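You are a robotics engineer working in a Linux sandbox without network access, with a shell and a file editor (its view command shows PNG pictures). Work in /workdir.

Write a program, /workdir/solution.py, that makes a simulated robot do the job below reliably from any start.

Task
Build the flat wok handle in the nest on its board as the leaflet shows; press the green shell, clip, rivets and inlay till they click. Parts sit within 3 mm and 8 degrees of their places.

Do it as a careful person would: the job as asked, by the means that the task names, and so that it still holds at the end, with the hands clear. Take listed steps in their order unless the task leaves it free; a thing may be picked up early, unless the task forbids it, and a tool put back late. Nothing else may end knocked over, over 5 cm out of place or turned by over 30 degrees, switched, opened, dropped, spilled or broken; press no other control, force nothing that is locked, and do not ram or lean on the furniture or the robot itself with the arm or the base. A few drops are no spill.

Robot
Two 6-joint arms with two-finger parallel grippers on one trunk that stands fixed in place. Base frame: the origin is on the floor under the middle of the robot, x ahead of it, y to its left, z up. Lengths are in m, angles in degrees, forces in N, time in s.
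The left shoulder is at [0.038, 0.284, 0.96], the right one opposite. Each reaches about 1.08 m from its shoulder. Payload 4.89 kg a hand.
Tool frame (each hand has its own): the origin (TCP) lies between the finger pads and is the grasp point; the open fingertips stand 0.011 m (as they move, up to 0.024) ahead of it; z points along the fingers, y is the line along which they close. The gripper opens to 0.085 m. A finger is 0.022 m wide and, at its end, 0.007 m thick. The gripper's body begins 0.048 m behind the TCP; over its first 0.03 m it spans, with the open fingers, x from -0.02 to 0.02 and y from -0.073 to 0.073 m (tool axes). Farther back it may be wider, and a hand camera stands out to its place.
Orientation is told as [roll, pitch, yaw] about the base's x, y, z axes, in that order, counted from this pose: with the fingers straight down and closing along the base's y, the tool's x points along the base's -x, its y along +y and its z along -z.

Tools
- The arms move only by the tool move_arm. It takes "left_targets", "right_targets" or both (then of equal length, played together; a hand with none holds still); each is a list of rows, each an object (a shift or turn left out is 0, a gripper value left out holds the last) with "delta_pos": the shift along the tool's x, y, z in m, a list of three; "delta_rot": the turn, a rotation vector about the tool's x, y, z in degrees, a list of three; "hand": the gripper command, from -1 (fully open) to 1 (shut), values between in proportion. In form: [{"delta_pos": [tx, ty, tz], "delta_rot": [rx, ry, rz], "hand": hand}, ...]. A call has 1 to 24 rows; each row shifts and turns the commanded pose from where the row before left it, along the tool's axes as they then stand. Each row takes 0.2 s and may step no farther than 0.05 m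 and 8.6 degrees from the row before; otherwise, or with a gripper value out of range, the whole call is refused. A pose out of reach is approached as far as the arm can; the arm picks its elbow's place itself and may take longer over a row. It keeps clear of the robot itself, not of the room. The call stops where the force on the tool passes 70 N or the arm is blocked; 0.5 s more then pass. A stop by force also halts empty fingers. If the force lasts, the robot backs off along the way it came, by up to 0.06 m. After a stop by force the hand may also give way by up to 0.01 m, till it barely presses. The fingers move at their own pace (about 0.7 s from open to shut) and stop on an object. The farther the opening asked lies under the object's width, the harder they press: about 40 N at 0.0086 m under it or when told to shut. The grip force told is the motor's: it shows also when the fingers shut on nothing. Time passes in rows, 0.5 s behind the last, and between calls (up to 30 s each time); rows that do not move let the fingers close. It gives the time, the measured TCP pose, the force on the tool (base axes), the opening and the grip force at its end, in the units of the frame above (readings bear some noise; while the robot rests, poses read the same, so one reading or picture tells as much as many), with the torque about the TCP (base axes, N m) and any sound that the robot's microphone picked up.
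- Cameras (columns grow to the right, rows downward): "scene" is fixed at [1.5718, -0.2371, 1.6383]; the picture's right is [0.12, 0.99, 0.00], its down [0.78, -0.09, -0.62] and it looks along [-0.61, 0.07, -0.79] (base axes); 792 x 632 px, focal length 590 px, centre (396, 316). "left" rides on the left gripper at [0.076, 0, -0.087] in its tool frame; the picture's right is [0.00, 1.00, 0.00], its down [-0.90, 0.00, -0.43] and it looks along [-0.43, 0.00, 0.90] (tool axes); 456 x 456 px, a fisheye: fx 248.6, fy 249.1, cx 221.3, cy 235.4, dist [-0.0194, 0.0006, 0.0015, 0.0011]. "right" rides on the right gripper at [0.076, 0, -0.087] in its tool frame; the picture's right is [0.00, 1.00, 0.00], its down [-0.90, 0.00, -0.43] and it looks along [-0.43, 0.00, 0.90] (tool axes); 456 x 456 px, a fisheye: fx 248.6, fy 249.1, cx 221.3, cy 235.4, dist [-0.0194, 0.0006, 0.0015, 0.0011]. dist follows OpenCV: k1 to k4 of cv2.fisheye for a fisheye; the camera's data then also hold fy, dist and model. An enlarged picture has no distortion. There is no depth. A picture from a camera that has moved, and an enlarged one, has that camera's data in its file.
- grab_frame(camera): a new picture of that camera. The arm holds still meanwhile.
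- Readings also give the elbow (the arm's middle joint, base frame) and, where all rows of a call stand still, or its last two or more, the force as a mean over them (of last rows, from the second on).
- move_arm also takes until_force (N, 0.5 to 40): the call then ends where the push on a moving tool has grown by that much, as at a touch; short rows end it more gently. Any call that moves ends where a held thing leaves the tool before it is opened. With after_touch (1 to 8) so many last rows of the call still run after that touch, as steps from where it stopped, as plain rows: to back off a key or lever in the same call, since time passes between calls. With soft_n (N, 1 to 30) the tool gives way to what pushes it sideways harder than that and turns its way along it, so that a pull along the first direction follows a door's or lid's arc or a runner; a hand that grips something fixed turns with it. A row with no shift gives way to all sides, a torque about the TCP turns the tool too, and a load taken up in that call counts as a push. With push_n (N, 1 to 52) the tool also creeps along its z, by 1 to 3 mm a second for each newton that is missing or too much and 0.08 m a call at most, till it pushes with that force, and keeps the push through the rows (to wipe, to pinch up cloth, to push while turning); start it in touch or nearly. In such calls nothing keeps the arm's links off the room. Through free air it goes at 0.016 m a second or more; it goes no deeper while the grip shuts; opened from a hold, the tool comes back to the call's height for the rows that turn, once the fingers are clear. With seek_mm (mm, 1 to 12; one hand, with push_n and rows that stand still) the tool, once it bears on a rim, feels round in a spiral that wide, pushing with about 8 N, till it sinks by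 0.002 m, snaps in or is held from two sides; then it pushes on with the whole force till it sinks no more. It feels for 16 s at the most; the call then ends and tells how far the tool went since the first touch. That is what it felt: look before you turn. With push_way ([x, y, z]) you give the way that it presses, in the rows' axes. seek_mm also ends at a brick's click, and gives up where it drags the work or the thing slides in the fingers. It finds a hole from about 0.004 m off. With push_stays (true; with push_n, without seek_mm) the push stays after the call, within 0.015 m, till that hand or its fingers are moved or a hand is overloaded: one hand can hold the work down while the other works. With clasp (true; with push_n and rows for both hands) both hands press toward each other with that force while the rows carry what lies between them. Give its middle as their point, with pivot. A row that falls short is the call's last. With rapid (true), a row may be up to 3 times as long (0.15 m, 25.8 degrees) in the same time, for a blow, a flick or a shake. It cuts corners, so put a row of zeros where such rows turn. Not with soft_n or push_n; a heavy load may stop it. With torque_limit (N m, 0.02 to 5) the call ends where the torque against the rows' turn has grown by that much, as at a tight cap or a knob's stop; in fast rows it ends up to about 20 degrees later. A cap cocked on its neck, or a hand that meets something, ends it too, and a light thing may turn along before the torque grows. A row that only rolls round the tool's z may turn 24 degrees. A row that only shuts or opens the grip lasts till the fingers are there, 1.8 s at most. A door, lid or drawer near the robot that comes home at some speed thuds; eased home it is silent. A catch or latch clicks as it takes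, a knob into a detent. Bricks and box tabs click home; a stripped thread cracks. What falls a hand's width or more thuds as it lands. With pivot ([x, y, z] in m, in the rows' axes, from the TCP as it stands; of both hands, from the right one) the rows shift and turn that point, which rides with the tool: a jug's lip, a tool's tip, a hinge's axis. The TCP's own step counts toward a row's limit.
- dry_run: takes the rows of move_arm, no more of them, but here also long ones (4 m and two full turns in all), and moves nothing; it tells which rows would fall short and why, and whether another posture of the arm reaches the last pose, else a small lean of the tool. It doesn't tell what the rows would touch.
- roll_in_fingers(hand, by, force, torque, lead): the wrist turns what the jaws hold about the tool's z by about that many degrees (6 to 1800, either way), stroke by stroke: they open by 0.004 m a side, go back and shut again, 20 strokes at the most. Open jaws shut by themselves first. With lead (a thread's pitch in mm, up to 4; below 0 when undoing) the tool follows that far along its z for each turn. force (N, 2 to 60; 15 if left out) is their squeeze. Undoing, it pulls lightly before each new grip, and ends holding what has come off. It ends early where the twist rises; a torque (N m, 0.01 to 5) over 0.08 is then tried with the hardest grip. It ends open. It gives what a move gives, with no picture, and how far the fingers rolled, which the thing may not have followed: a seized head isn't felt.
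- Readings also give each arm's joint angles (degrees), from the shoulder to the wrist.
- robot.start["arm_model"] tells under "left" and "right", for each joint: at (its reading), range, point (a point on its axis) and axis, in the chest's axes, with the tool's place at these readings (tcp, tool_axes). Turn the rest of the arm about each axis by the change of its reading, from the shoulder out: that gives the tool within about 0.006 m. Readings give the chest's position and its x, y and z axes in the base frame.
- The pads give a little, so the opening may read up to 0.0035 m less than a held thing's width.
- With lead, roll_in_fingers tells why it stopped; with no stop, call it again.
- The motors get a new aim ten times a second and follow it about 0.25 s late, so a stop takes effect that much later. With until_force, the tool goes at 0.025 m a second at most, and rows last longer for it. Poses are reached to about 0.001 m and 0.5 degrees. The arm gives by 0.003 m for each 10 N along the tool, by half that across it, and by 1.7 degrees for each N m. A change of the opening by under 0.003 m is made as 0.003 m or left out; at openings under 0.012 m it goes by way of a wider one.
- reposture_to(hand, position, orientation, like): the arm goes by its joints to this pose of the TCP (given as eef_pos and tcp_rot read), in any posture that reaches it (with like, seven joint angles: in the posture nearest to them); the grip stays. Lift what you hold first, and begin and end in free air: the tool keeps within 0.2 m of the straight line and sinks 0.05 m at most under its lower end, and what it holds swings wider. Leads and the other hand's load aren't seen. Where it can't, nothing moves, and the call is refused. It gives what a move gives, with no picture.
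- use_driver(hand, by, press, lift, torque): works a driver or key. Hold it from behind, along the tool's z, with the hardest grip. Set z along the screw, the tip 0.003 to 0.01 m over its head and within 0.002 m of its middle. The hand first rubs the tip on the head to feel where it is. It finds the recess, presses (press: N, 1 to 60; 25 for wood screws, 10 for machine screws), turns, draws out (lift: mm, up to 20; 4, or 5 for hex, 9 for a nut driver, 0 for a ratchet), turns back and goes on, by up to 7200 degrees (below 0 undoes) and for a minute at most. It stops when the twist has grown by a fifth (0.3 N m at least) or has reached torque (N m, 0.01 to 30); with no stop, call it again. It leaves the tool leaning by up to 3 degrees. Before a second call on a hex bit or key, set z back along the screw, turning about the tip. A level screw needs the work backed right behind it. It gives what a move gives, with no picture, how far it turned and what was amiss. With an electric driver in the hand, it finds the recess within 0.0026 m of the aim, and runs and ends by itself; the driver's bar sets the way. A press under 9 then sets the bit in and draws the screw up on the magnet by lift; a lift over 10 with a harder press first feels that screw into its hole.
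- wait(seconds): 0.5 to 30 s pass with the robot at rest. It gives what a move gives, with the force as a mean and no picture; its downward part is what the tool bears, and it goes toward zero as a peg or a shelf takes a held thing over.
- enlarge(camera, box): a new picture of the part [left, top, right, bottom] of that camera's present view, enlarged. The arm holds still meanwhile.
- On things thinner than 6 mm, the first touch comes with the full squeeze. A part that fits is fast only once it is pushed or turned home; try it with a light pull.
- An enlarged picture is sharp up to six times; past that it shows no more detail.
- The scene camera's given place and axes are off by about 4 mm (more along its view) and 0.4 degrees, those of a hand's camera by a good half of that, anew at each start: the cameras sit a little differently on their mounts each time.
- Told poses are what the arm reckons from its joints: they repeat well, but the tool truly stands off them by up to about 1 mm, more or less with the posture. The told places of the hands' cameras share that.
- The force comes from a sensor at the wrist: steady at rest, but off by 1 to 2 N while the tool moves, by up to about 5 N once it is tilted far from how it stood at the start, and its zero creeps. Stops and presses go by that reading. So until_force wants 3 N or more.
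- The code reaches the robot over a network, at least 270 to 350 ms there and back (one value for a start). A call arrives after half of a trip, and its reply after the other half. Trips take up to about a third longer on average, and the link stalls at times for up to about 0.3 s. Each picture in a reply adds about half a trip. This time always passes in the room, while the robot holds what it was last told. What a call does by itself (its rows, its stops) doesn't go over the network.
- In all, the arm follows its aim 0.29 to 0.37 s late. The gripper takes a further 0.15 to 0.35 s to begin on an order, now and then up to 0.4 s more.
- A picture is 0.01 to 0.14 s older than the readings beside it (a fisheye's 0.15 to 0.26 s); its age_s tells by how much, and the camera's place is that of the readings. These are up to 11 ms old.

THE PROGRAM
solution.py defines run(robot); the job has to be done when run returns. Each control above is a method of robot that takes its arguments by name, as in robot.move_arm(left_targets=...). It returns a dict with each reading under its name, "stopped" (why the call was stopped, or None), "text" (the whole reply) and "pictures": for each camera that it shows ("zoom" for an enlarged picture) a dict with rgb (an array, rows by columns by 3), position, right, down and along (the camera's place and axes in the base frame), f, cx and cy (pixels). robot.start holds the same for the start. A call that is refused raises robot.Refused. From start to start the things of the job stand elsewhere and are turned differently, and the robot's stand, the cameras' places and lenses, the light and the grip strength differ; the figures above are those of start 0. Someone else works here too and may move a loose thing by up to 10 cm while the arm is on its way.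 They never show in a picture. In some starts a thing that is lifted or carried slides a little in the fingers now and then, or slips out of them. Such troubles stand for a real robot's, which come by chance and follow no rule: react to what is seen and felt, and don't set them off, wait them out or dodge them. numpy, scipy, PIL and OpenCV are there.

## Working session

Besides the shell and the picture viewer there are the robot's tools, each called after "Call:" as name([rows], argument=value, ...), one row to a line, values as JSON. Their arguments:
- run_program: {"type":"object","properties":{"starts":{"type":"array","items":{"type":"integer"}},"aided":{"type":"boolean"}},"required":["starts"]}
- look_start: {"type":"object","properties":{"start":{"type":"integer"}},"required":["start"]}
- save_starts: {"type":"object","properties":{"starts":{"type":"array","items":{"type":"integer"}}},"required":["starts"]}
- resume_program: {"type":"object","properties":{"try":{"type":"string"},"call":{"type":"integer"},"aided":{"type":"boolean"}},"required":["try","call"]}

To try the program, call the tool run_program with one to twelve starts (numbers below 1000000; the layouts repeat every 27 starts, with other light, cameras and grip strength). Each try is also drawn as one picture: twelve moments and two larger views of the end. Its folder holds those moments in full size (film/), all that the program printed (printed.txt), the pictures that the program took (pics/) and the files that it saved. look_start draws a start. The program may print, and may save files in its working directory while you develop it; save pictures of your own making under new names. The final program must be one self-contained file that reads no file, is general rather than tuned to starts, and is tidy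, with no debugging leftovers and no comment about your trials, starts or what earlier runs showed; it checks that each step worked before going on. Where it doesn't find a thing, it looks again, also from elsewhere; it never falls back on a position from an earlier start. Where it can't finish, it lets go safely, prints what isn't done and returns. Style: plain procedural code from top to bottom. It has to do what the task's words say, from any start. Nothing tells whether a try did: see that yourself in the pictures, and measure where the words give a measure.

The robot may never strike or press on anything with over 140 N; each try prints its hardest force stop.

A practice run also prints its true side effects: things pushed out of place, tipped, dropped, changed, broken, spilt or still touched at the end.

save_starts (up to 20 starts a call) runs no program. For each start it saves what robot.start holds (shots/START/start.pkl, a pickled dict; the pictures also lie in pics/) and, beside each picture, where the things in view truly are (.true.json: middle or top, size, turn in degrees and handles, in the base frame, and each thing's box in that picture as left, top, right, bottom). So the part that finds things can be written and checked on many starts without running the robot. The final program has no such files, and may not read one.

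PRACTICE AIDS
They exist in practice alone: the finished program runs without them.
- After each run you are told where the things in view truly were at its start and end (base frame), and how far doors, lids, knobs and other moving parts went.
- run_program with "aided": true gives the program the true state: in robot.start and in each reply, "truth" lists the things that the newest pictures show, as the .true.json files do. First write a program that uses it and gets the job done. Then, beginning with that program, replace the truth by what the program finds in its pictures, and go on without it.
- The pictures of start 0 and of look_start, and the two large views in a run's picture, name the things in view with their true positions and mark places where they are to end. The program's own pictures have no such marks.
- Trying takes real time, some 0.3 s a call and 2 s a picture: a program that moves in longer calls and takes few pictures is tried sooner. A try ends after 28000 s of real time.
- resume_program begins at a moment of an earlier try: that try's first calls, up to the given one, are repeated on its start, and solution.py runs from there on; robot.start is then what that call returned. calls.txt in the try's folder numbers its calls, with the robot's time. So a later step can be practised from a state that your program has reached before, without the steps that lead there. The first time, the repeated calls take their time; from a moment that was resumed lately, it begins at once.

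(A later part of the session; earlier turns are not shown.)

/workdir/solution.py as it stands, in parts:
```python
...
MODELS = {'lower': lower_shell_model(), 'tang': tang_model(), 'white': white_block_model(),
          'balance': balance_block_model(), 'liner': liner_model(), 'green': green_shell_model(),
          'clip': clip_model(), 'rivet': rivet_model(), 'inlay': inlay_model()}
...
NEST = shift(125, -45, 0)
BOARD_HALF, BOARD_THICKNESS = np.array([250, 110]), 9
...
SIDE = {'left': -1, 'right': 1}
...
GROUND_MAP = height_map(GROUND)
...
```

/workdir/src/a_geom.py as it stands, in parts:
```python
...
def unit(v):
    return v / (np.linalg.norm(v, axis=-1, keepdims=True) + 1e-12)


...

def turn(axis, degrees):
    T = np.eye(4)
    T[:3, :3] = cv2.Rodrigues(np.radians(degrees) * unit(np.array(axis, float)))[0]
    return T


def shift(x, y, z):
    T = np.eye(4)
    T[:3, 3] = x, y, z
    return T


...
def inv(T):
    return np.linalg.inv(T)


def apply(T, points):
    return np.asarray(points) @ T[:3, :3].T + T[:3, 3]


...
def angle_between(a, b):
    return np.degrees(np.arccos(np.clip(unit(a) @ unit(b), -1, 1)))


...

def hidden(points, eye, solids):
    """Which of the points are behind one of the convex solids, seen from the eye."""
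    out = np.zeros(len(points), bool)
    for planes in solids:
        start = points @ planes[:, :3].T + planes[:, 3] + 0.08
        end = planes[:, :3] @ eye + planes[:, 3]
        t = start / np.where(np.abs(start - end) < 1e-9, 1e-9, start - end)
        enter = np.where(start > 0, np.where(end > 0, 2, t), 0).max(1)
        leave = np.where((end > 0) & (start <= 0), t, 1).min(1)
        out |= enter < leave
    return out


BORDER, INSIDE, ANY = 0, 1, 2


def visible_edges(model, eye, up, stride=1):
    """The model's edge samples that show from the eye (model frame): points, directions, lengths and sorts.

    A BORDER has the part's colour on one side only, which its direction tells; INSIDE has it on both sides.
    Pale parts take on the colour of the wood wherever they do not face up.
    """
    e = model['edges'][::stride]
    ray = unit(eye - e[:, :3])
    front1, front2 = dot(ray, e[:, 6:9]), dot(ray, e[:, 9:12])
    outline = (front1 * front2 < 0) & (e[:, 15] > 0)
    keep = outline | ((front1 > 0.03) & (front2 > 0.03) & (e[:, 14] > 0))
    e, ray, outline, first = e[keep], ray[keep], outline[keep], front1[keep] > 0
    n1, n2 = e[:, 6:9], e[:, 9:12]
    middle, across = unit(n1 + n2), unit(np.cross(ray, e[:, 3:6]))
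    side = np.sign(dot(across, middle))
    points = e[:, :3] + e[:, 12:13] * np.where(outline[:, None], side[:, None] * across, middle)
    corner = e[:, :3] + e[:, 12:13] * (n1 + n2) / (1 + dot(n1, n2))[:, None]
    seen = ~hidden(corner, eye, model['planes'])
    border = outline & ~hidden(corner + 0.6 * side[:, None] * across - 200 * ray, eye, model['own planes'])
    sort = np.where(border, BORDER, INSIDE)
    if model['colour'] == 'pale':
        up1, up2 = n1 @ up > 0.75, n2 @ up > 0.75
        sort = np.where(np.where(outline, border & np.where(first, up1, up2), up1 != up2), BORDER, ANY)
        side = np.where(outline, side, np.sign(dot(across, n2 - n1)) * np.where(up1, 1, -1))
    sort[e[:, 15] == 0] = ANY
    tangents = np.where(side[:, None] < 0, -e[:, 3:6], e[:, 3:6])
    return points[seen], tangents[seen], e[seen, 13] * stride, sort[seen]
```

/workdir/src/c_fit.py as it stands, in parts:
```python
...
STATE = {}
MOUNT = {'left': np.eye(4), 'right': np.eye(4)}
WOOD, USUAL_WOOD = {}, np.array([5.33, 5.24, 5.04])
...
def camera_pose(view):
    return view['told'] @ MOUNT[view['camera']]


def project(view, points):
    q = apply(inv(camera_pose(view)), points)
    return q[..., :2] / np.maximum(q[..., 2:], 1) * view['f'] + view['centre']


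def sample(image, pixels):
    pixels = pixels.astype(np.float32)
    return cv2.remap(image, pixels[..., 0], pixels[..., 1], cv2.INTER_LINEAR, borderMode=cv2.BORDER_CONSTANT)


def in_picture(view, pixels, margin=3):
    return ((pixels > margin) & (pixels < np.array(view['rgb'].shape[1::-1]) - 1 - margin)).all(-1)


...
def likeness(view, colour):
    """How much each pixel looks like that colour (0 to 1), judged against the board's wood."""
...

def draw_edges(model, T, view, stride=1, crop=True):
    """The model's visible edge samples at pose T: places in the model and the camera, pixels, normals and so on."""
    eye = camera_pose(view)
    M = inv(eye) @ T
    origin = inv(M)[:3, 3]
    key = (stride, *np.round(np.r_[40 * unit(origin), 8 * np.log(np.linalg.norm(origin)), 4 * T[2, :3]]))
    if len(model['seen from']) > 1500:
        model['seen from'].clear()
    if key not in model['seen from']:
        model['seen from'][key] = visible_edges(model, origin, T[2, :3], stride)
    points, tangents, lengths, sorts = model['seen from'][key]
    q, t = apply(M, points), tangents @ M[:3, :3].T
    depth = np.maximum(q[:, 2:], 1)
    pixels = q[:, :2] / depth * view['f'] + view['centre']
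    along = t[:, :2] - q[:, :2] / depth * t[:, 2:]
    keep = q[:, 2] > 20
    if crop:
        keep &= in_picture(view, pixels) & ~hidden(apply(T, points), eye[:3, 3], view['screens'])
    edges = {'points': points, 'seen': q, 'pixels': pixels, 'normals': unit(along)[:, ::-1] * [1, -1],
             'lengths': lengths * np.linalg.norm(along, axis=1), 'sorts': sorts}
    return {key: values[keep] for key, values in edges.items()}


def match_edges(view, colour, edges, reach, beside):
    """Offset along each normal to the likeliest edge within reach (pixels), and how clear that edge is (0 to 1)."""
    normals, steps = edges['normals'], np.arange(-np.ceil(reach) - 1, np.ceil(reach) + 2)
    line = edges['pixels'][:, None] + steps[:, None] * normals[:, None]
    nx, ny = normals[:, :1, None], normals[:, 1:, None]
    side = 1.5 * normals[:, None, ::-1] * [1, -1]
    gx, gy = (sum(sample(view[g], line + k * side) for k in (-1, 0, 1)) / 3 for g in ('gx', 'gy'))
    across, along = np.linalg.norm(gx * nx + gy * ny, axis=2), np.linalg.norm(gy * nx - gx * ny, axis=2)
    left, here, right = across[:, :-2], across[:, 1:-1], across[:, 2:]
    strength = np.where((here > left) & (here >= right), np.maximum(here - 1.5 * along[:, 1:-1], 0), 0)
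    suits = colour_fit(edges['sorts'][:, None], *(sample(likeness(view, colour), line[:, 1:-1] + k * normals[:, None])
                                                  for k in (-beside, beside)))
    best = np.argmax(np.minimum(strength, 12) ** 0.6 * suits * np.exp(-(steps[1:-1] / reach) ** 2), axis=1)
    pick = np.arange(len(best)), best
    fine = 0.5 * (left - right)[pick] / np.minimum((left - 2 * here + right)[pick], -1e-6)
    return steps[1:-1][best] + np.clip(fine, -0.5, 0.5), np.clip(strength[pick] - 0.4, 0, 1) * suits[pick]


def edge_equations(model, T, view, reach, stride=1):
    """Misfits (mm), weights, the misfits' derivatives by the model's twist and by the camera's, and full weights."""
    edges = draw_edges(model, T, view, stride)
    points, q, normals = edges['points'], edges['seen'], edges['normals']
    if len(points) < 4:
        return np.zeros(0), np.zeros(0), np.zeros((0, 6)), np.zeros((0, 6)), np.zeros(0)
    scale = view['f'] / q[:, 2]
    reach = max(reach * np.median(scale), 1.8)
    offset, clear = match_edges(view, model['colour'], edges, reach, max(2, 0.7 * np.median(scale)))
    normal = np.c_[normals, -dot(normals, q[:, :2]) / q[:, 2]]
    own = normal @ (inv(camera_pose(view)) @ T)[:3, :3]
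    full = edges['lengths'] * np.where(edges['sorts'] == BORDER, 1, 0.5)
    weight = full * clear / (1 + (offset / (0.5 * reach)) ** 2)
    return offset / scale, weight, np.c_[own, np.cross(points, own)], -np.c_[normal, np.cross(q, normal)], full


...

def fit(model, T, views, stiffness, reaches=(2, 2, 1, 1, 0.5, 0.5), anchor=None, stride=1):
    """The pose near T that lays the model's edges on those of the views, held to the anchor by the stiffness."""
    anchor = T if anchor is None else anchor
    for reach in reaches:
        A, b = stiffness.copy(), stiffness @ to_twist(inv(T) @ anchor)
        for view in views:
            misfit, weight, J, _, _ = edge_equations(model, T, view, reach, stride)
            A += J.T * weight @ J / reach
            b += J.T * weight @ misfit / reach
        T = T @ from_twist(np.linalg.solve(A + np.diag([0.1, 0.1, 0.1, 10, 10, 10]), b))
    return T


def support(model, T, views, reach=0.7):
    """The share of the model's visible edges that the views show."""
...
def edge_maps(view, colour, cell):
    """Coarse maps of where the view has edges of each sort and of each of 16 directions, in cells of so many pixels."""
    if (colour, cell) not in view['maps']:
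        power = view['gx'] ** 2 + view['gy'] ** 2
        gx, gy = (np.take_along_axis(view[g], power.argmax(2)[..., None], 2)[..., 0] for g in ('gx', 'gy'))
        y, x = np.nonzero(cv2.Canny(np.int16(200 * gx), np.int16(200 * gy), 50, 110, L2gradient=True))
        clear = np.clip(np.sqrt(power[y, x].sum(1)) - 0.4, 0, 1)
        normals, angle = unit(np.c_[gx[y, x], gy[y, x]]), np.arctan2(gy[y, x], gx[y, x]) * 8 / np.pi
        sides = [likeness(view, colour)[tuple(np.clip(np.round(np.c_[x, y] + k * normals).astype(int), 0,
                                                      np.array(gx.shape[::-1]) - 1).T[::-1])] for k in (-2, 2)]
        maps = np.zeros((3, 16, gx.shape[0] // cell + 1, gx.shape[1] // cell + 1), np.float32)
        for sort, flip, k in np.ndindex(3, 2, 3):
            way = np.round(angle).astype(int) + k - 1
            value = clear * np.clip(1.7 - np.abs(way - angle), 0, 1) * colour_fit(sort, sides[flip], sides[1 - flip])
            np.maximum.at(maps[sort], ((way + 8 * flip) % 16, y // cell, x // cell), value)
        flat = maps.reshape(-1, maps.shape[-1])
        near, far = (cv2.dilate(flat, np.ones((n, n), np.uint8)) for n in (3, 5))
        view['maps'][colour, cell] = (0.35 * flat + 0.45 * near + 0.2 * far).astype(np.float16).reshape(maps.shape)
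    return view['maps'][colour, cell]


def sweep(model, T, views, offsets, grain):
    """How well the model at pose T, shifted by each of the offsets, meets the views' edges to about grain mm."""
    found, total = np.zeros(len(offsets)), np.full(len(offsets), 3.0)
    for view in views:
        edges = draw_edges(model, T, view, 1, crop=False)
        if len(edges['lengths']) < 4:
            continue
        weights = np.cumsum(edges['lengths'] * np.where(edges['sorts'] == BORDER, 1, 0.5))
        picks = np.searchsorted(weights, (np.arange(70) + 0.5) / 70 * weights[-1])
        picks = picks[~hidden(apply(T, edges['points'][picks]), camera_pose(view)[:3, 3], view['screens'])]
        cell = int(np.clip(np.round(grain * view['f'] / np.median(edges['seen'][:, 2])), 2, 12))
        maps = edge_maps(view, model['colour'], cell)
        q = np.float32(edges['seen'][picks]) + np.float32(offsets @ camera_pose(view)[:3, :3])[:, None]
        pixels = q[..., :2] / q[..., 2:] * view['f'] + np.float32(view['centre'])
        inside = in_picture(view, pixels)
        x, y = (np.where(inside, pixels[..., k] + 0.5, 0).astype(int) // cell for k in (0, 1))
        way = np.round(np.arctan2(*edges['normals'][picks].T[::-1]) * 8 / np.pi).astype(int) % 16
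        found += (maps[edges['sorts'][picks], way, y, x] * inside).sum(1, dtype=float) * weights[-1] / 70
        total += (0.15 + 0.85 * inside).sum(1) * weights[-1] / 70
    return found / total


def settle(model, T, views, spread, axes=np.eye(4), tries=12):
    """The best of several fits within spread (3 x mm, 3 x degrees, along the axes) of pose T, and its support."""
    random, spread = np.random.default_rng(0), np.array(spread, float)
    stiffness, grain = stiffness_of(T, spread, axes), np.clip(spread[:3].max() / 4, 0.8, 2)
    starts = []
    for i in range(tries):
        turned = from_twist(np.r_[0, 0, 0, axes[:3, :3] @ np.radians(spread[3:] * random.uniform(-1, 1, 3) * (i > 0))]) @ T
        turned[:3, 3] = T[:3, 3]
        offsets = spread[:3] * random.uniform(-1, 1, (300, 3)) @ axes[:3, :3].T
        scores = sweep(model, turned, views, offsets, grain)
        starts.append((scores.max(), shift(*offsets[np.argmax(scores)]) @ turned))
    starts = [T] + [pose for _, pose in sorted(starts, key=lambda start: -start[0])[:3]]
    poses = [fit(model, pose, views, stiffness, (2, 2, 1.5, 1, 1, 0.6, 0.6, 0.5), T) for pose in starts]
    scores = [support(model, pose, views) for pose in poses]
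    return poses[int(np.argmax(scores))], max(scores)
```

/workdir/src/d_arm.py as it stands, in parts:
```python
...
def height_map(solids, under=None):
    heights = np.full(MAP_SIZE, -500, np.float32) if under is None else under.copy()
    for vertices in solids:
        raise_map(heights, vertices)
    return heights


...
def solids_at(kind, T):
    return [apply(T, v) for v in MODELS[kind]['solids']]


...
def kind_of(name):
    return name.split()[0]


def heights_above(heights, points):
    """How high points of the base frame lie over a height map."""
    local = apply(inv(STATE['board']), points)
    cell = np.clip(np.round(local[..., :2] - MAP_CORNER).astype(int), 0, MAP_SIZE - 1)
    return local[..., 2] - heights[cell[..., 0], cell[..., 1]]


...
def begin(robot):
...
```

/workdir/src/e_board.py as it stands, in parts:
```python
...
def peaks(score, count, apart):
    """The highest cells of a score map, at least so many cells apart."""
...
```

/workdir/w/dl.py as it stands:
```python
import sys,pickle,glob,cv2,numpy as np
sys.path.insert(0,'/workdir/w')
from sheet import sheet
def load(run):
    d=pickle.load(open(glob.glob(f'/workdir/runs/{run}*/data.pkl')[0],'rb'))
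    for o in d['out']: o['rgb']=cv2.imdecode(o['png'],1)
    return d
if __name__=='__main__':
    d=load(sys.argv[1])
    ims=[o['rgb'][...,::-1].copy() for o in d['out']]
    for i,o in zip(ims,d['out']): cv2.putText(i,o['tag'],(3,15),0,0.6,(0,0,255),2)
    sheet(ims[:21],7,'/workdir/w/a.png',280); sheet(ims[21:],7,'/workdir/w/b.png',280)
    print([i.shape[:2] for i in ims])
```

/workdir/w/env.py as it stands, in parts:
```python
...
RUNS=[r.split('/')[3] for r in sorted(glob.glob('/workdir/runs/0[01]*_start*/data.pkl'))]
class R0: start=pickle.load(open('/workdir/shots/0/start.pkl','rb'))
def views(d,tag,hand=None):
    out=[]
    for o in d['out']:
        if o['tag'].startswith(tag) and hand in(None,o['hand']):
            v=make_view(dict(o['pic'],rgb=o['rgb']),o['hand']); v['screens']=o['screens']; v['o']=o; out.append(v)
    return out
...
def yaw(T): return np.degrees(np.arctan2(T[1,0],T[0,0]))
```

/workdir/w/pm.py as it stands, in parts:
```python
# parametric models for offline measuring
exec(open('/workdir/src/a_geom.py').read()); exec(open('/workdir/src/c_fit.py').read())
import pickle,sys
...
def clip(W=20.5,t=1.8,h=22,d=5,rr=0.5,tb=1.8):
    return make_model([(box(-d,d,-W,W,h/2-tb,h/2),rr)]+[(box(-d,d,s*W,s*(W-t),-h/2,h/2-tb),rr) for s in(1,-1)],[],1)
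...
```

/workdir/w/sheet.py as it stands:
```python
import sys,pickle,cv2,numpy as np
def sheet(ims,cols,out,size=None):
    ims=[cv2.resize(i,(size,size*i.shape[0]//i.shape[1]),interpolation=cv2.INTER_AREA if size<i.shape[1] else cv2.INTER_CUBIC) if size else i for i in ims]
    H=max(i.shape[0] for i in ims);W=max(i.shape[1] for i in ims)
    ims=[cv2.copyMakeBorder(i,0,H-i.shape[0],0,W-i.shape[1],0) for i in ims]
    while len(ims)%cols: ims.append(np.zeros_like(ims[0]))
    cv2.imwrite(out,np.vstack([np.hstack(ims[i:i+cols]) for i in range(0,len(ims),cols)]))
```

```bash
cd /workdir && python - <<'E'
s=open('src/c_fit.py').read()
i=s.index('def sweep'); j=s.index('def settle')
s=s[:i]+'''def sweep(model, T, view, offsets, grain):
    """How much of the model's edges the view shows to about grain mm, and of how much, for T shifted by each offset."""
    edges = draw_edges(model, T, view, crop=False)
    if len(edges['lengths']) < 4:
        return np.zeros((2, len(offsets)))
    weights = np.cumsum(edges['lengths'] * np.where(edges['sorts'] == BORDER, 1, 0.5))
    picks = np.searchsorted(weights, (np.arange(70) + 0.5) / 70 * weights[-1])
    if np.abs(offsets).max() < 15:
        picks = picks[~hidden(apply(T, edges['points'][picks]), camera_pose(view)[:3, 3], view['screens'])]
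    cell = int(np.clip(np.round(grain * view['f'] / np.median(edges['seen'][:, 2])), 2, 12))
    q = np.float32(edges['seen'][picks]) + np.float32(offsets @ camera_pose(view)[:3, :3])[:, None]
    pixels = q[..., :2] / q[..., 2:] * view['f'] + np.float32(view['centre'])
    inside = in_picture(view, pixels)
    x, y = (np.where(inside, pixels[..., k] + 0.5, 0).astype(int) // cell for k in (0, 1))
    way = np.round(np.arctan2(*edges['normals'][picks].T[::-1]) * 8 / np.pi).astype(int) % 16
    found = edge_maps(view, model['colour'], cell)[edges['sorts'][picks], way, y, x] * inside
    return np.array([found.sum(1, dtype=float), (0.15 + 0.85 * inside).sum(1)]) * weights[-1] / 70


'''+s[j:]
s=s.replace('''        scores = sweep(model, turned, views, offsets, grain)
''','''        found, total = sum(sweep(model, turned, view, offsets, grain) for view in views)
        scores = found / (total + 3)
''')
s=s.replace('''            misfit, weight, J, _, _ = edge_equations(model, T, view, reach, stride)
            A += J.T * weight @ J / reach
            b += J.T * weight @ misfit / reach
''','''            misfit, weight, J, _, full = edge_equations(model, T, view, reach)
            weight *= 80 / max(full.sum(), 80) / reach
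            A += J.T * weight @ J
            b += J.T * weight @ misfit
''').replace(", anchor=None, stride=1):",", anchor=None):").replace("np.diag([0.1, 0.1, 0.1, 10, 10, 10])","np.diag([0.1, 0.1, 0.1, 3, 3, 3])")
s=s.replace("def draw_edges(model, T, view, stride=1, crop=True)","def draw_edges(model, T, view, crop=True)").replace("key = (stride, *np.round(np.r_[40 * unit(origin), 8 * np.log(np.linalg.norm(origin)), 4 * T[2, :3]]))","key = tuple(np.round(np.r_[40 * unit(origin), 8 * np.log(np.linalg.norm(origin)), 4 * T[2, :3]]))").replace("visible_edges(model, origin, T[2, :3], stride)","visible_edges(model, origin, T[2, :3])").replace("def edge_equations(model, T, view, reach, stride=1)","def edge_equations(model, T, view, reach)").replace("draw_edges(model, T, view, stride)","draw_edges(model, T, view)")
open('src/c_fit.py','w').write(s)
s=open('src/a_geom.py').read()
s=s.replace("def visible_edges(model, eye, up, stride=1)","def visible_edges(model, eye, up)").replace("model['edges'][::stride]","model['edges']").replace("e[seen, 13] * stride","e[seen, 13]")
open('src/a_geom.py','w').write(s)
E
cat > src/f_find.py <<'E'


# ---------------------------------------------------------------- finding the loose parts

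# How each kind can lie: the turn that lays it so, and the span of headings that look different.
USUAL_RESTS = {'inlay': [(turn(X, 0), 180)], 'green': [(turn(X, 0), 360)], 'white': [(turn(X, 0), 180)],
               'balance': [(turn(X, 0), 180)], 'tang': [(turn(X, 0), 360)], 'clip': [(turn(Y, 90), 360), (turn(X, 0), 180)],
               'liner': [(turn(X, 0), 1), (turn(Y, 90), 360)],
               'rivet': [(turn(Y, 94), 360), (turn(Y, 67), 360), (turn(Y, 180), 1)]}
OTHER_RESTS = {'inlay': [(turn(X, 180), 180), (turn(X, 90), 180)],
               'green': [(turn(X, a), 360) for a in (180, 90, -90)],
               'white': [(turn(X, 90), 180), (turn(Y, 90), 180)], 'balance': [(turn(X, 90), 180), (turn(Y, 90), 180)],
               'tang': [(turn(Y, -20) @ turn(X, 180), 360), (turn(Y, -90), 360), (turn(X, 46), 360), (turn(X, -46), 360)],
               'clip': [(turn(X, 180), 180), (turn(X, 90), 360)], 'liner': [], 'rivet': []}
ROUND = ('liner', 'rivet')
MIDDLE = {kind: (model['vertices'].min(0) + model['vertices'].max(0)) / 2 for kind, model in MODELS.items()}
RADIUS = {kind: np.linalg.norm(model['vertices'] - MIDDLE[kind], axis=1).max() for kind, model in MODELS.items()}


def middle_of(kind, T):
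    return apply(T, MIDDLE[kind])


def on_board(points):
    return apply(inv(STATE['board']), points)


def turned_about(point, axis, degrees):
    return shift(*point) @ turn(axis, degrees) @ shift(*-point)


def lowered_to(kind, T, level):
    """T, raised or lowered till the part's lowest point is at that height over the board."""
    return shift(0, 0, level - on_board(apply(T, MODELS[kind]['vertices']))[:, 2].min()) @ T


def dropped(kind, T):
    """T, raised or lowered till the part touches the board or the bench."""
    return shift(0, 0, -heights_above(GROUND_MAP, apply(T, MODELS[kind]['edges'][:, :3])).min()) @ T


def levelled(kind, T):
    """T, turned about the part's middle into the nearest way in which it can lie on a level top."""
    up = T[2, :3]
    ups = np.array([rest[2, :3] for rest, _ in USUAL_RESTS[kind] + OTHER_RESTS[kind]])
    if kind in ROUND:
        ups = np.c_[np.outer(np.hypot(ups[:, 0], ups[:, 1]), unit(up[:2])), ups[:, 2]]
    elif kind in ('white', 'balance', 'clip'):
        ups = np.vstack([ups, ups * [-1, -1, 1]])
    now = T[:3, :3] @ ups[np.argmax(ups @ up)]
    return turned_about(middle_of(kind, T), np.cross(now, Z), angle_between(now, Z))  @ T


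def examine(kind, T, views, off, twist):
    """The pose of a part that lies within about off mm and twist degrees of T, and the support for it."""
    model, flat, middle = MODELS[kind], levelled(kind, T), on_board(middle_of(kind, T))
    beyond = np.abs(middle[:2]) - BOARD_HALF
    levels = [0] * (beyond.max() < off + 2) + [-BOARD_THICKNESS] * (beyond.max() > -off)
    starts = [lowered_to(kind, flat, level) for level in levels]
    if dropped(kind, flat)[2, 3] > starts[0][2, 3] + 1 and kind == 'inlay':
        starts.append(dropped(kind, flat))
    fits = [settle(model, start, views, (off, off, 0.3, 0.3, 0.3, twist)) for start in starts]
    best, score = max(fits, key=lambda result: result[1])
    rim = -off - 3 < beyond.max() < RADIUS[kind] + off
    if rim or score < 0.6:
        outward = STATE['board'][:3, :2] @ (np.sign(middle[:2]) * (beyond == beyond.max()))
        starts = [T, best] + [dropped(kind, turned_about(middle_of(kind, T), np.cross(Z, outward), tilt) @ flat)
                              for tilt in (12, 24, 36) if rim]
        for start in starts:
            pose, tilted = settle(model, start, views, (off, off, 3, 7, 7, twist), tries=8)
            sunk = abs(dropped(kind, pose)[2, 3] - pose[2, 3])
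            if tilted - 0.04 - 0.02 * max(sunk - 2, 0) > score:
                best, score = pose, tilted - 0.04
    return best, score


def free_spots(name, low, high):
    """A grid of places on the board and bench (board frame) where no other part is known to be."""
    x, y = np.meshgrid(np.arange(max(low[0], -310), min(high[0], 280), 2.5),
                       np.arange(max(low[1], -146), min(high[1], 175), 2.5), indexing='ij')
    spots = np.stack([x, y, np.where((np.abs(x) < BOARD_HALF[0]) & (np.abs(y) < BOARD_HALF[1]), 0, -BOARD_THICKNESS)], -1)
    others = height_map([v for other, T in STATE['poses'].items() if other != name
                         for v in solids_at(kind_of(other), inv(STATE['board']) @ T)])
    return spots, heights_above(others, apply(STATE['board'], spots)) > 0


def proposals(name, views, low, high, rests, count):
    """The poses between two corners (board frame) where the views look most like the part."""
    kind = kind_of(name)
    model, (grid, free) = MODELS[kind], free_spots(name, low, high)
    spots = apply(STATE['board'], grid[free])
    sights, coloured = [], np.zeros(len(spots), bool)
    for view in views:
        pixels, eye = project(view, spots + 8 * Z), camera_pose(view)[:3, 3]
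        inside = np.flatnonzero(in_picture(view, pixels, 0))
        inside = inside[~hidden(spots[inside], eye, view['screens'])]
        if len(inside):
            size = int((14 if kind == 'clip' else 7) * view['f'] / np.linalg.norm(spots[inside].mean(0) - eye))
            patches = cv2.dilate(cv2.GaussianBlur(likeness(view, model['colour']), (0, 0), 1), np.ones((2 * size + 1,) * 2))
            coloured[inside] |= sample(patches, pixels[inside, None])[:, 0] > 0.4
            sights.append((view, inside))
    sights = [(view, inside[coloured[inside]]) for view, inside in sights if coloured[inside].any()]
    best, turns, lies = np.full(len(spots), -np.inf), np.zeros(len(spots), int), []
    for rest, span in rests:
        for heading in np.arange(0, span, min(300 / RADIUS[kind], 20)):
            lies.append(lowered_to(kind, STATE['board'] @ turn(Z, heading) @ rest @ shift(*-MIDDLE[kind]), 0))
            lies[-1][:3, 3] -= STATE['board'][:3, 3]
            sums = np.zeros((2, len(spots)))
            for view, inside in sights:
                centre = spots[inside].mean(0)
                sums[:, inside] += sweep(model, shift(*centre) @ lies[-1], view, spots[inside] - centre, 1.6)
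            scores = np.where(coloured, sums[0] / (sums[1] + 2 * RADIUS[kind]), -np.inf)
            turns[scores > best], best = len(lies) - 1, np.maximum(best, scores)
    table, index = np.full(free.shape, -np.inf), np.zeros(free.shape, int)
    table[free], index[free] = best, np.arange(len(spots))
    return [shift(*spots[index[cell]]) @ lies[turns[index[cell]]] for cell in peaks(table, count, 4)] if len(spots) else []


def views_of(kind, T, views):
    return [view for view in views if in_picture(view, project(view, apply(T, MODELS[kind]['vertices']))).mean() > 0.3]


def search(name, views, low=(-999, -999), high=(999, 999), rests=USUAL_RESTS):
    """The likeliest pose of the part in the views between two corners (board frame), and the support for it."""
    kind = kind_of(name)
    fits = [examine(kind, T, views_of(kind, T, views), 3, 10) for T in proposals(name, views, low, high, rests[kind], 3)]
    return max(fits, key=lambda result: result[1], default=(None, 0)) + (fits,)
E
cat > w/t4.py <<'E'
exec(open('/workdir/w/env.py').read())
import multiprocessing as mp
cal=pickle.load(open('/workdir/w/cal.pkl','rb'))
N={'bracket tang':'tang','white heat block':'white','balance block':'balance','brass hole liner':'liner','steel neck clip':'clip','black push rivet':'rivet','green upper shell':'green'}
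def setup(r):
    d=load(r); begin(R0)
    for h in SIDE: MOUNT[h],L,WOOD[h]=cal[r][h]
    L=cal[r]['right'][1]; STATE['board']=shift(L[0,3],L[1,3],759)@turn(Z,yaw(L))@inv(NEST); STATE['poses']={'lower':L}
    return d
def work(r):
    d=setup(r); vs=views(d,'survey'); s=r[4:]; t0=time.time()
    for name in('inlay','green','liner','rivet 1','rivet 2','white','tang','balance','clip'):
        k=kind_of(name); t=time.time()
        T,sc,fits=search(name,vs)
        if T is None: s+=f' | {name} NONE'; continue
        STATE['poses'][name]=T
        tr=[x for x in d['truth'] if N[x['name']]==k]; m=middle_of(k,T)
        other=max([f[1] for f in fits if np.linalg.norm(middle_of(k,f[0])-m)>12]+[0])
        e=min([np.linalg.norm(m-1000*np.array(x['centre'])) for x in tr]+[99*bool(tr)])
        s+=f" | {name[:2]} {sc:.2f}/{other:.2f} {e:.1f}{'!!' if e>3 else ''}"
    print(s,round(time.time()-t0),flush=True); return STATE['poses']
if __name__=='__main__':
    with mp.Pool(2) as p: res=dict(zip(RUNS,p.map(work,RUNS,1)))
    pickle.dump(res,open('/workdir/w/poses.pkl','wb'))
E
timeout 570 python w/t4.py
```

```text
multiprocessing.pool.RemoteTraceback: 
"""
Traceback (most recent call last):
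  File "/workdir/w/t4.py", line 14, in work
    T,sc,fits=search(name,vs)
              ~~~~~~^^^^^^^^^
  File "/workdir/src/f_find.py", line 126, in search
    fits = [examine(kind, T, views_of(kind, T, views), 3, 10) for T in proposals(name, views, low, high, rests[kind], 3)]
            ~~~~~~~^^^^^^^^^^^^^^^^^^^^^^^^^^^^^^^^^^^^^^^^^^
  File "/workdir/src/f_find.py", line 58, in examine
    levels = [0] * (beyond.max() < off + 2) + [-BOARD_THICKNESS] * (beyond.max() > -off)
             ~~~~^~~~~~~~~~~~~~~~~~~~~~~~~~
TypeError: can't multiply sequence by non-int of type 'numpy.bool'
"""

The above exception was the direct cause of the following exception:

Traceback (most recent call last):
  File "/workdir/w/t4.py", line 23, in <module>
    with mp.Pool(2) as p: res=dict(zip(RUNS,p.map(work,RUNS,1)))
                                            ~~~~~^^^^^^^^^^^^^
TypeError: can't multiply sequence by non-int of type 'numpy.bool'
```

```bash
cd /workdir && python - <<'E'
s=open('src/f_find.py').read()
s=s.replace("    levels = [0] * (beyond.max() < off + 2) + [-BOARD_THICKNESS] * (beyond.max() > -off)\n    starts = [lowered_to(kind, flat, level) for level in levels]\n","    levels = (0, beyond.max() < off + 2), (-BOARD_THICKNESS, beyond.max() > -off)\n    starts = [lowered_to(kind, flat, level) for level, possible in levels if possible]\n")
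open('src/f_find.py','w').write(s)
E
timeout 570 python w/t4.py
```

```text
start27 | in 0.65/0.00 0.0 | gr 0.50/0.29 1.1 | li 0.43/0.13 0.9 | ri 0.57/0.34 0.6 | ri 0.34/0.18 5.0!! | wh 0.72/0.35 1.0 | ta 0.74/0.30 1.5 | ba 0.60/0.34 1.2 | cl 0.58/0.33 0.9 91
start9 | in 0.70/0.00 0.0 | gr 0.43/0.28 2.4 | li 0.52/0.14 2.6 | ri 0.53/0.51 2.9 | ri 0.51/0.24 2.4 | wh 0.54/0.39 2.5 | ta 0.48/0.18 3.4!! | ba 0.48/0.30 3.2!! | cl 0.52/0.22 3.0!! 96
start28 | in 0.76/0.54 0.0 | gr 0.46/0.32 1.7 | li 0.42/0.23 2.0 | ri 0.52/0.48 1.2 | ri 0.48/0.23 1.1 | wh 0.69/0.43 1.3 | ta 0.57/0.21 1.7 | ba 0.52/0.26 2.0 | cl 0.70/0.38 2.1 141
start38 | in 0.60/0.44 0.0 | gr 0.52/0.00 2.4 | li 0.38/0.09 2.8 | ri 0.46/0.45 3.4!! | ri 0.45/0.23 3.3!! | wh 0.61/0.37 2.8 | ta 0.44/0.15 3.6!! | ba 0.59/0.30 3.4!! | cl 0.54/0.29 2.7 147
start43 | in 0.64/0.57 0.0 | gr 0.53/0.31 0.9 | li 0.54/0.19 0.7 | ri 0.58/0.48 1.0 | ri 0.48/0.28 0.6 | wh 0.73/0.52 1.0 | ta 0.68/0.00 1.0 | ba 0.59/0.35 0.5 | cl 0.73/0.31 0.5 101
start47 | in 0.72/0.45 0.0 | gr 0.46/0.33 1.7 | li 0.51/0.21 3.1!! | ri 0.60/0.37 2.3 | ri 0.37/0.28 1.9 | wh 0.53/0.39 2.1 | ta 0.51/0.16 2.2 | ba 0.55/0.27 2.0 | cl 0.53/0.27 2.1 94
start52 | in 0.75/0.54 0.0 | gr 0.43/0.34 1.0 | li 0.63/0.16 0.8 | ri 0.54/0.53 1.8 | ri 0.53/0.33 1.5 | wh 0.76/0.44 0.7 | ta 0.52/0.28 1.8 | ba 0.51/0.00 1.1 | cl 0.63/0.29 1.1 93
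start29 | in 0.82/0.57 0.0 | gr 0.49/0.35 3.4!! | li 0.59/0.13 2.9 | ri 0.60/0.56 2.8 | ri 0.56/0.36 3.4!! | wh 0.70/0.51 2.9 | ta 0.60/0.26 2.7 | ba 0.65/0.39 2.7 | cl 0.63/0.30 3.0!! 92
start32 | in 0.79/0.55 0.0 | gr 0.65/0.45 2.5 | li 0.40/0.11 1.6 | ri 0.58/0.54 1.2 | ri 0.54/0.21 1.9 | wh 0.63/0.41 2.5 | ta 0.66/0.34 2.4 | ba 0.52/0.41 2.8 | cl 0.67/0.38 2.3 113
start31 | in 0.71/0.53 0.0 | gr 0.54/0.00 1.4 | li 0.45/0.13 3.1!! | ri 0.55/0.42 2.8 | ri 0.42/0.23 1.8 | wh 0.64/0.40 2.5 | ta 0.54/0.25 1.9 | ba 0.57/0.31 2.1 | cl 0.58/0.37 1.5 117
```

```bash
cd /workdir && cat > w/t5.py <<'E'
exec(open('/workdir/w/t4.py').read().split("if __name__")[0])
import cProfile,pstats
pr=cProfile.Profile(); pr.enable(); P=work('009_start38'); pr.disable()
pstats.Stats(pr).sort_stats('cumtime').print_stats(22)
d=setup('009_start38'); vs=views(d,'survey')
for name,T in P.items():
    k=kind_of(name); tr=[1000*np.array(x['centre']) for x in d['truth'] if N[x['name']]==k]
    if tr:
        e=min([middle_of(k,T)-x for x in tr],key=np.linalg.norm); s=f'{name} {e}'
        for j in(0,1):
            T2,sc=settle(MODELS[k],T,[v for v in views_of(k,T,vs) if v['o']['tag'][-1]==str(j)],(3,3,.01,.01,.01,1)); s+=f' {middle_of(k,T2)-middle_of(k,T)+e} {sc:.2f}'
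        cv=[v for v in views(d,'') if 'truth' in v['o'] and np.linalg.norm(1000*np.array(v['o']['truth']['centre'])-middle_of(k,T))<8]
        T2,sc=examine(k,T,cv,4,5); print(s,'close',cv[0]['camera'],middle_of(k,T2)-middle_of(k,T)+e,round(sc,2))
E
python w/t5.py | cut -c1-150 | sed 's#/nix[^ ]*site-packages##' | grep -v '^$'
```

```text
start38 | in 0.60/0.44 0.0 | gr 0.52/0.00 2.4 | li 0.38/0.09 2.8 | ri 0.46/0.45 3.4!! | ri 0.45/0.23 3.3!! | wh 0.61/0.37 2.8 | ta 0.44/0.15 3.6!! | b
         12932067 function calls (12932045 primitive calls) in 128.160 seconds
   Ordered by: cumulative time
   List reduced from 371 to 22 due to restriction <22>
   ncalls  tottime  percall  cumtime  percall filename:lineno(function)
        1    0.001    0.001  128.368  128.368 <string>:10(work)
        9    0.001    0.000  127.852   14.206 /workdir/src/f_find.py:123(search)
     7540   29.407    0.004   71.374    0.009 /workdir/src/c_fit.py:172(sweep)
       27    0.005    0.000   69.616    2.578 /workdir/src/f_find.py:54(examine)
      129    0.170    0.001   69.550    0.539 /workdir/src/c_fit.py:191(settle)
        9    1.121    0.125   58.203    6.467 /workdir/src/f_find.py:87(proposals)
    14364    1.071    0.000   48.505    0.003 /workdir/src/c_fit.py:106(edge_equations)
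      516    0.629    0.001   46.146    0.089 /workdir/src/c_fit.py:128(fit)
    21904    3.474    0.000   34.196    0.002 /workdir/src/c_fit.py:65(draw_edges)
    29912    0.457    0.000   24.718    0.001 {built-in method builtins.sum}
    30522   15.453    0.001   24.279    0.001 /workdir/src/a_geom.py:130(hidden)
   623369   23.532    0.000   23.532    0.000 {method 'reduce' of 'numpy.ufunc' objects}
     4848    0.030    0.000   17.829    0.004 /workdir/src/c_fit.py:200(<genexpr>)
    14364    5.034    0.000   17.408    0.001 /workdir/src/c_fit.py:88(match_edges)
    22336    3.467    0.000   12.486    0.001 /workdir/src/c_fit.py:36(in_picture)
     6193    1.856    0.000   10.636    0.002 /workdir/src/a_geom.py:146(visible_edges)
    22336    0.066    0.000    8.952    0.000 {method 'all' of 'numpy.ndarray' objects}
    30616    0.037    0.000    8.921    0.000 /numpy/_co
     7540    2.258    0.000    6.553    0.001 /workdir/src/c_fit.py:151(edge_maps)
   114912    1.903    0.000    6.432    0.000 /workdir/src/c_fit.py:94(<genexpr>)
   115020    0.277    0.000    5.673    0.000 /workdir/src/c_fit.py:31(sample)
    22620    4.156    0.000    5.200    0.000 /workdir/src/c_fit.py:185(<genexpr>)
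green [ 0.65  2.16 -0.71] [ 0.5   1.97 -0.71] 0.60 [ 0.84  2.43 -0.71] 0.47 close right [-0.    0.86 -0.21] 0.49
liner [ 0.51  2.79 -0.21] [ 0.57  2.65 -0.21] 0.44 [ 0.37  3.51 -0.21] 0.37 close right [ 0.    1.42 -0.07] 0.67
rivet 1 [0.81 2.15 2.54] [0.56 1.88 2.54] 0.56 [0.93 2.37 2.54] 0.51 close left [ 0.41 -0.33  0.44] 0.7
rivet 2 [0.63 3.22 0.5 ] [0.28 2.76 0.5 ] 0.54 [0.63 3.42 0.5 ] 0.52 close right [0.62 1.09 0.45] 0.55
white [0.28 2.75 0.32] [-0.1   2.19  0.32] 0.72 [0.35 2.87 0.32] 0.67 close right [0.08 0.88 0.39] 0.64
tang [0.91 3.44 0.73] [-0.22  2.86  0.73] 0.46 [0.96 3.42 0.73] 0.61 close right [-0.18  1.6   0.37] 0.48
balance [0.21 3.35 0.77] [0.21 3.14 0.77] 0.61 [0.2  3.71 0.77] 0.64 close right [ 0.01  2.13 -0.85] 0.64
clip [ 0.82  2.6  -0.04] [ 0.6   2.39 -0.04] 0.64 [ 1.04  2.8  -0.04] 0.62 close right [ 0.85  1.04 -0.06] 0.77
```

```bash
cd /workdir && python - <<'E'
s=open('src/a_geom.py').read()
i=s.index('def hidden'); j=s.index('BORDER, INSIDE')
s=s[:i]+'''def hidden(points, eye, solids):
    """Which of the points are behind one of the convex solids, seen from the eye."""
    out, columns = np.zeros(len(points), bool), np.float32(np.c_[points, np.ones(len(points))].T)
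    for planes in solids:
        start, end = np.float32(planes) @ columns + np.float32(0.08), np.float32(planes[:, :3] @ eye + planes[:, 3])
        front = end > 0
        near = (start[front] <= 0).all(0)
        if near.any():
            start = start[:, near]
            t = start / (start - end[:, None] + np.float32(1e-6))
            out[near] |= np.where(start[~front] > 0, t[~front], 0).max(0, initial=0) < t[front].min(0, initial=1)
    return out


'''+s[j:]
open('src/a_geom.py','w').write(s)
s=open('src/c_fit.py').read()
s=s.replace("    return ((pixels > margin) & (pixels < np.array(view['rgb'].shape[1::-1]) - 1 - margin)).all(-1)",
"    (height, width), x, y = view['rgb'].shape[:2], pixels[..., 0], pixels[..., 1]\n    return (x > margin) & (y > margin) & (x < width - 1 - margin) & (y < height - 1 - margin)")
i=s.index('def sweep'); j=s.index('def settle')
s=s[:i]+'''def sweep(model, T, view, offsets, grain, count=60):
    """How much of the model's edges the view shows to about grain mm, and of how much, for T shifted by each offset."""
    edges = draw_edges(model, T, view, crop=np.abs(offsets).max() < 15)
    if len(edges['lengths']) < 4:
        return np.zeros((2, len(offsets)))
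    weights = np.cumsum(edges['lengths'] * np.where(edges['sorts'] == BORDER, 1, 0.5))
    picks = np.searchsorted(weights, (np.arange(count) + 0.5) / count * weights[-1])
    cell = min((2, 3, 5, 8), key=lambda size: abs(size - grain * view['f'] / edges['seen'][picks, 2].mean()))
    maps = edge_maps(view, model['colour'], cell)
    height, width = maps.shape[2:]
    lens = np.c_[np.diag([view['f'], view['f'], cell])[:, :2], np.r_[view['centre'] + 0.5, cell]] / cell
    x, y, z = np.float32(lens @ edges['seen'][picks].T)[..., None] + np.float32(lens @ (offsets @ camera_pose(view)[:3, :3]).T)[:, None]
    x, y = np.int32(x / z), np.int32(y / z)
    inside = (x > 0) & (y > 0) & (x < width - 1) & (y < height - 1)
    way = np.round(np.arctan2(*edges['normals'][picks].T[::-1]) * 8 / np.pi).astype(int) % 16
    found = maps.take((np.int32((16 * edges['sorts'][picks] + way) * height)[:, None] + y) * width + x, mode='clip') * inside
    return np.array([found.sum(0, np.int32) / 255, 0.15 * count + 0.85 * inside.sum(0, np.int32)]) * weights[-1] / count


'''+s[j:]
s=s.replace("gx.shape[1] // cell + 1), np.float32)","gx.shape[1] // cell + 1), np.uint8)").replace("x // cell), value)","x // cell), np.uint8(255 * value))")
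s=s.replace("view['maps'][colour, cell] = (0.35 * flat + 0.45 * near + 0.2 * far).astype(np.float16).reshape(maps.shape)","view['maps'][colour, cell] = cv2.addWeighted(cv2.addWeighted(flat, 0.35, near, 0.45, 0), 1, far, 0.2, 0).reshape(maps.shape)")
s=s.replace('''    gx, gy = (sum(sample(view[g], line + k * side) for k in (-1, 0, 1)) / 3 for g in ('gx', 'gy'))
    across, along = np.linalg.norm(gx * nx + gy * ny, axis=2), np.linalg.norm(gy * nx - gx * ny, axis=2)
''','''    gx, gy = (sample(view[g], line - side) + sample(view[g], line + side) for g in ('gx', 'gy'))
    across, along = (np.sqrt(np.einsum('ijk,ijk->ij', g, g)) / 2 for g in (gx * nx + gy * ny, gy * nx - gx * ny))
''').replace("side = 1.5 * normals[:, None, ::-1] * [1, -1]","side = normals[:, None, ::-1] * np.float32([1, -1])")
s=s.replace('''    normals, steps = edges['normals'], np.arange(-np.ceil(reach) - 1, np.ceil(reach) + 2)
    line = edges['pixels'][:, None] +''','''    normals, steps = np.float32(edges['normals']), np.arange(-np.ceil(reach) - 1, np.ceil(reach) + 2, dtype=np.float32)
    line = np.float32(edges['pixels'])[:, None] +''')
s=s.replace("    scale = view['f'] / q[:, 2]\n    reach = max(reach * np.median(scale), 1.8)\n","    scale = view['f'] / q[:, 2]\n    reach = max(reach * scale.mean(), 1.8)\n").replace("max(2, 0.7 * np.median(scale))","float(max(2, 0.7 * scale.mean()))")
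s=s.replace("np.c_[own, np.cross(points, own)], -np.c_[normal, np.cross(q, normal)]","np.hstack([own, cross(points, own)]), -np.hstack([normal, cross(q, normal)])")
s=s.replace('''    starts = [T] + [pose for _, pose in sorted(starts, key=lambda start: -start[0])[:3]]
    poses = [fit(model, pose, views, stiffness, (2, 2, 1.5, 1, 1, 0.6, 0.6, 0.5), T) for pose in starts]
    scores = [support(model, pose, views) for pose in poses]
    return poses[int(np.argmax(scores))], max(scores)
''','''    starts = [T] + [pose for _, pose in sorted(starts, key=lambda start: -start[0])[:2]]
    poses = [fit(model, pose, views, stiffness, (2, 1.5, 1), T) for pose in starts]
    pose = max(poses, key=lambda pose: support(model, pose, views, 1))
    pose = fit(model, pose, views, stiffness, (1, 1, 0.6, 0.6, 0.5), T)
    return pose, support(model, pose, views)
''').replace("axes=np.eye(4), tries=12)","axes=np.eye(4), tries=8)")
open('src/c_fit.py','w').write(s)
s=open('src/a_geom.py').read()
s=s.replace("def turn(axis","def cross(a, b):\n    return a[..., [1, 2, 0]] * b[..., [2, 0, 1]] - a[..., [2, 0, 1]] * b[..., [1, 2, 0]]\n\n\ndef turn(axis").replace("np.cross(","cross(")
open('src/a_geom.py','w').write(s)
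s=open('src/f_find.py').read()
s=s.replace("    if rim or score < 0.6:\n","    if rim or score < doubt:\n").replace("def examine(kind, T, views, off, twist):","def examine(kind, T, views, off, twist, doubt=0.5):").replace("twist), tries=8)","twist), tries=5)")
s=s.replace("starts = [T, best] + [","starts = [T] + [").replace("(12, 24, 36)","(15, 30)")
s=s.replace("rim = -off - 3 < beyond.max()","rim = -off < beyond.max()")
s=s.replace(", 2.5),",", 3),").replace(", 2.5), indexing",", 3), indexing")
s=s.replace('''    return [shift(*spots[index[cell]]) @ lies[turns[index[cell]]] for cell in peaks(table, count, 4)] if len(spots) else []''','''    cells = peaks(table, count, 4) if len(spots) else []
    return [shift(*spots[index[cell]]) @ lies[turns[index[cell]]] for cell in cells if table[cell] > 0.75 * table.max()]''')
s=s.replace("spots[inside] - centre, 1.6)","spots[inside] - centre, 1.8, 40)").replace("views_of(kind, T, views), 3, 10)","views_of(kind, T, views), 3, 10, 0.3)")
s=s.replace("np.ones((2 * size + 1,) * 2))","np.ones((2 * size + 1,) * 2, np.uint8))").replace("(14 if kind == 'clip' else 7)","(13 if kind == 'clip' else 6)")
open('src/f_find.py','w').write(s)
E
sed -i '/^d=setup/,$d' w/t5.py; python w/t5.py | cut -c1-210 | sed 's#/nix[^ ]*site-packages##' | grep -v '^$'
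```

```text
start38 | in 0.53/0.42 0.0 | gr 0.52/0.00 2.4 | li 0.38/0.00 2.8 | ri 0.45/0.41 3.3!! | ri 0.41/0.14 3.5!! | wh 0.61/0.00 2.8 | ta 0.44/0.00 3.6!! | ba 0.59/0.00 3.4!! | cl 0.54/0.00 2.7 17
         2358628 function calls (2358246 primitive calls) in 17.336 seconds
   Ordered by: cumulative time
   List reduced from 380 to 22 due to restriction <22>
   ncalls  tottime  percall  cumtime  percall filename:lineno(function)
        1    0.001    0.001   17.336   17.336 <string>:10(work)
        9    0.001    0.000   16.943    1.883 /workdir/src/f_find.py:124(search)
        9    0.728    0.081   13.097    1.455 /workdir/src/f_find.py:87(proposals)
     4311    1.996    0.000   11.781    0.003 /workdir/src/c_fit.py:173(sweep)
     5391    0.840    0.000    6.806    0.001 /workdir/src/c_fit.py:66(draw_edges)
     3424    1.003    0.000    4.198    0.001 /workdir/src/a_geom.py:151(visible_edges)
       13    0.001    0.000    3.831    0.295 /workdir/src/f_find.py:54(examine)
       20    0.018    0.001    3.818    0.191 /workdir/src/c_fit.py:192(settle)
     8471    2.092    0.000    2.922    0.000 /workdir/src/a_geom.py:134(hidden)
     4311    0.555    0.000    2.287    0.001 /workdir/src/c_fit.py:152(edge_maps)
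     1080    0.075    0.000    2.173    0.002 /workdir/src/c_fit.py:107(edge_equations)
       80    0.037    0.000    1.886    0.024 /workdir/src/c_fit.py:129(fit)
   175986    1.605    0.000    1.605    0.000 {method 'reduce' of 'numpy.ufunc' objects}
      148    0.002    0.000    1.423    0.010 {built-in method builtins.sum}
      583    0.003    0.000    1.421    0.002 /workdir/src/c_fit.py:201(<genexpr>)
     1080    0.338    0.000    1.023    0.001 /workdir/src/c_fit.py:89(match_edges)
     2404    0.275    0.000    0.926    0.000 /workdir/src/c_fit.py:45(likeness)
    24221    0.607    0.000    0.807    0.000 /numpy/lib/_index_tricks_impl.py:344(__getitem__)
    23604    0.030    0.000    0.796    0.000 {method 'mean' of 'numpy.ndarray' objects}
    23616    0.167    0.000    0.766    0.000 /numpy/_core/_methods.py:117(_mean)
    21520    0.217    0.000    0.725    0.000 /workdir/src/a_geom.py:11(unit)
    32433    0.280    0.000    0.686    0.000 /numpy/linalg/_linalg.py:2623(norm)
```

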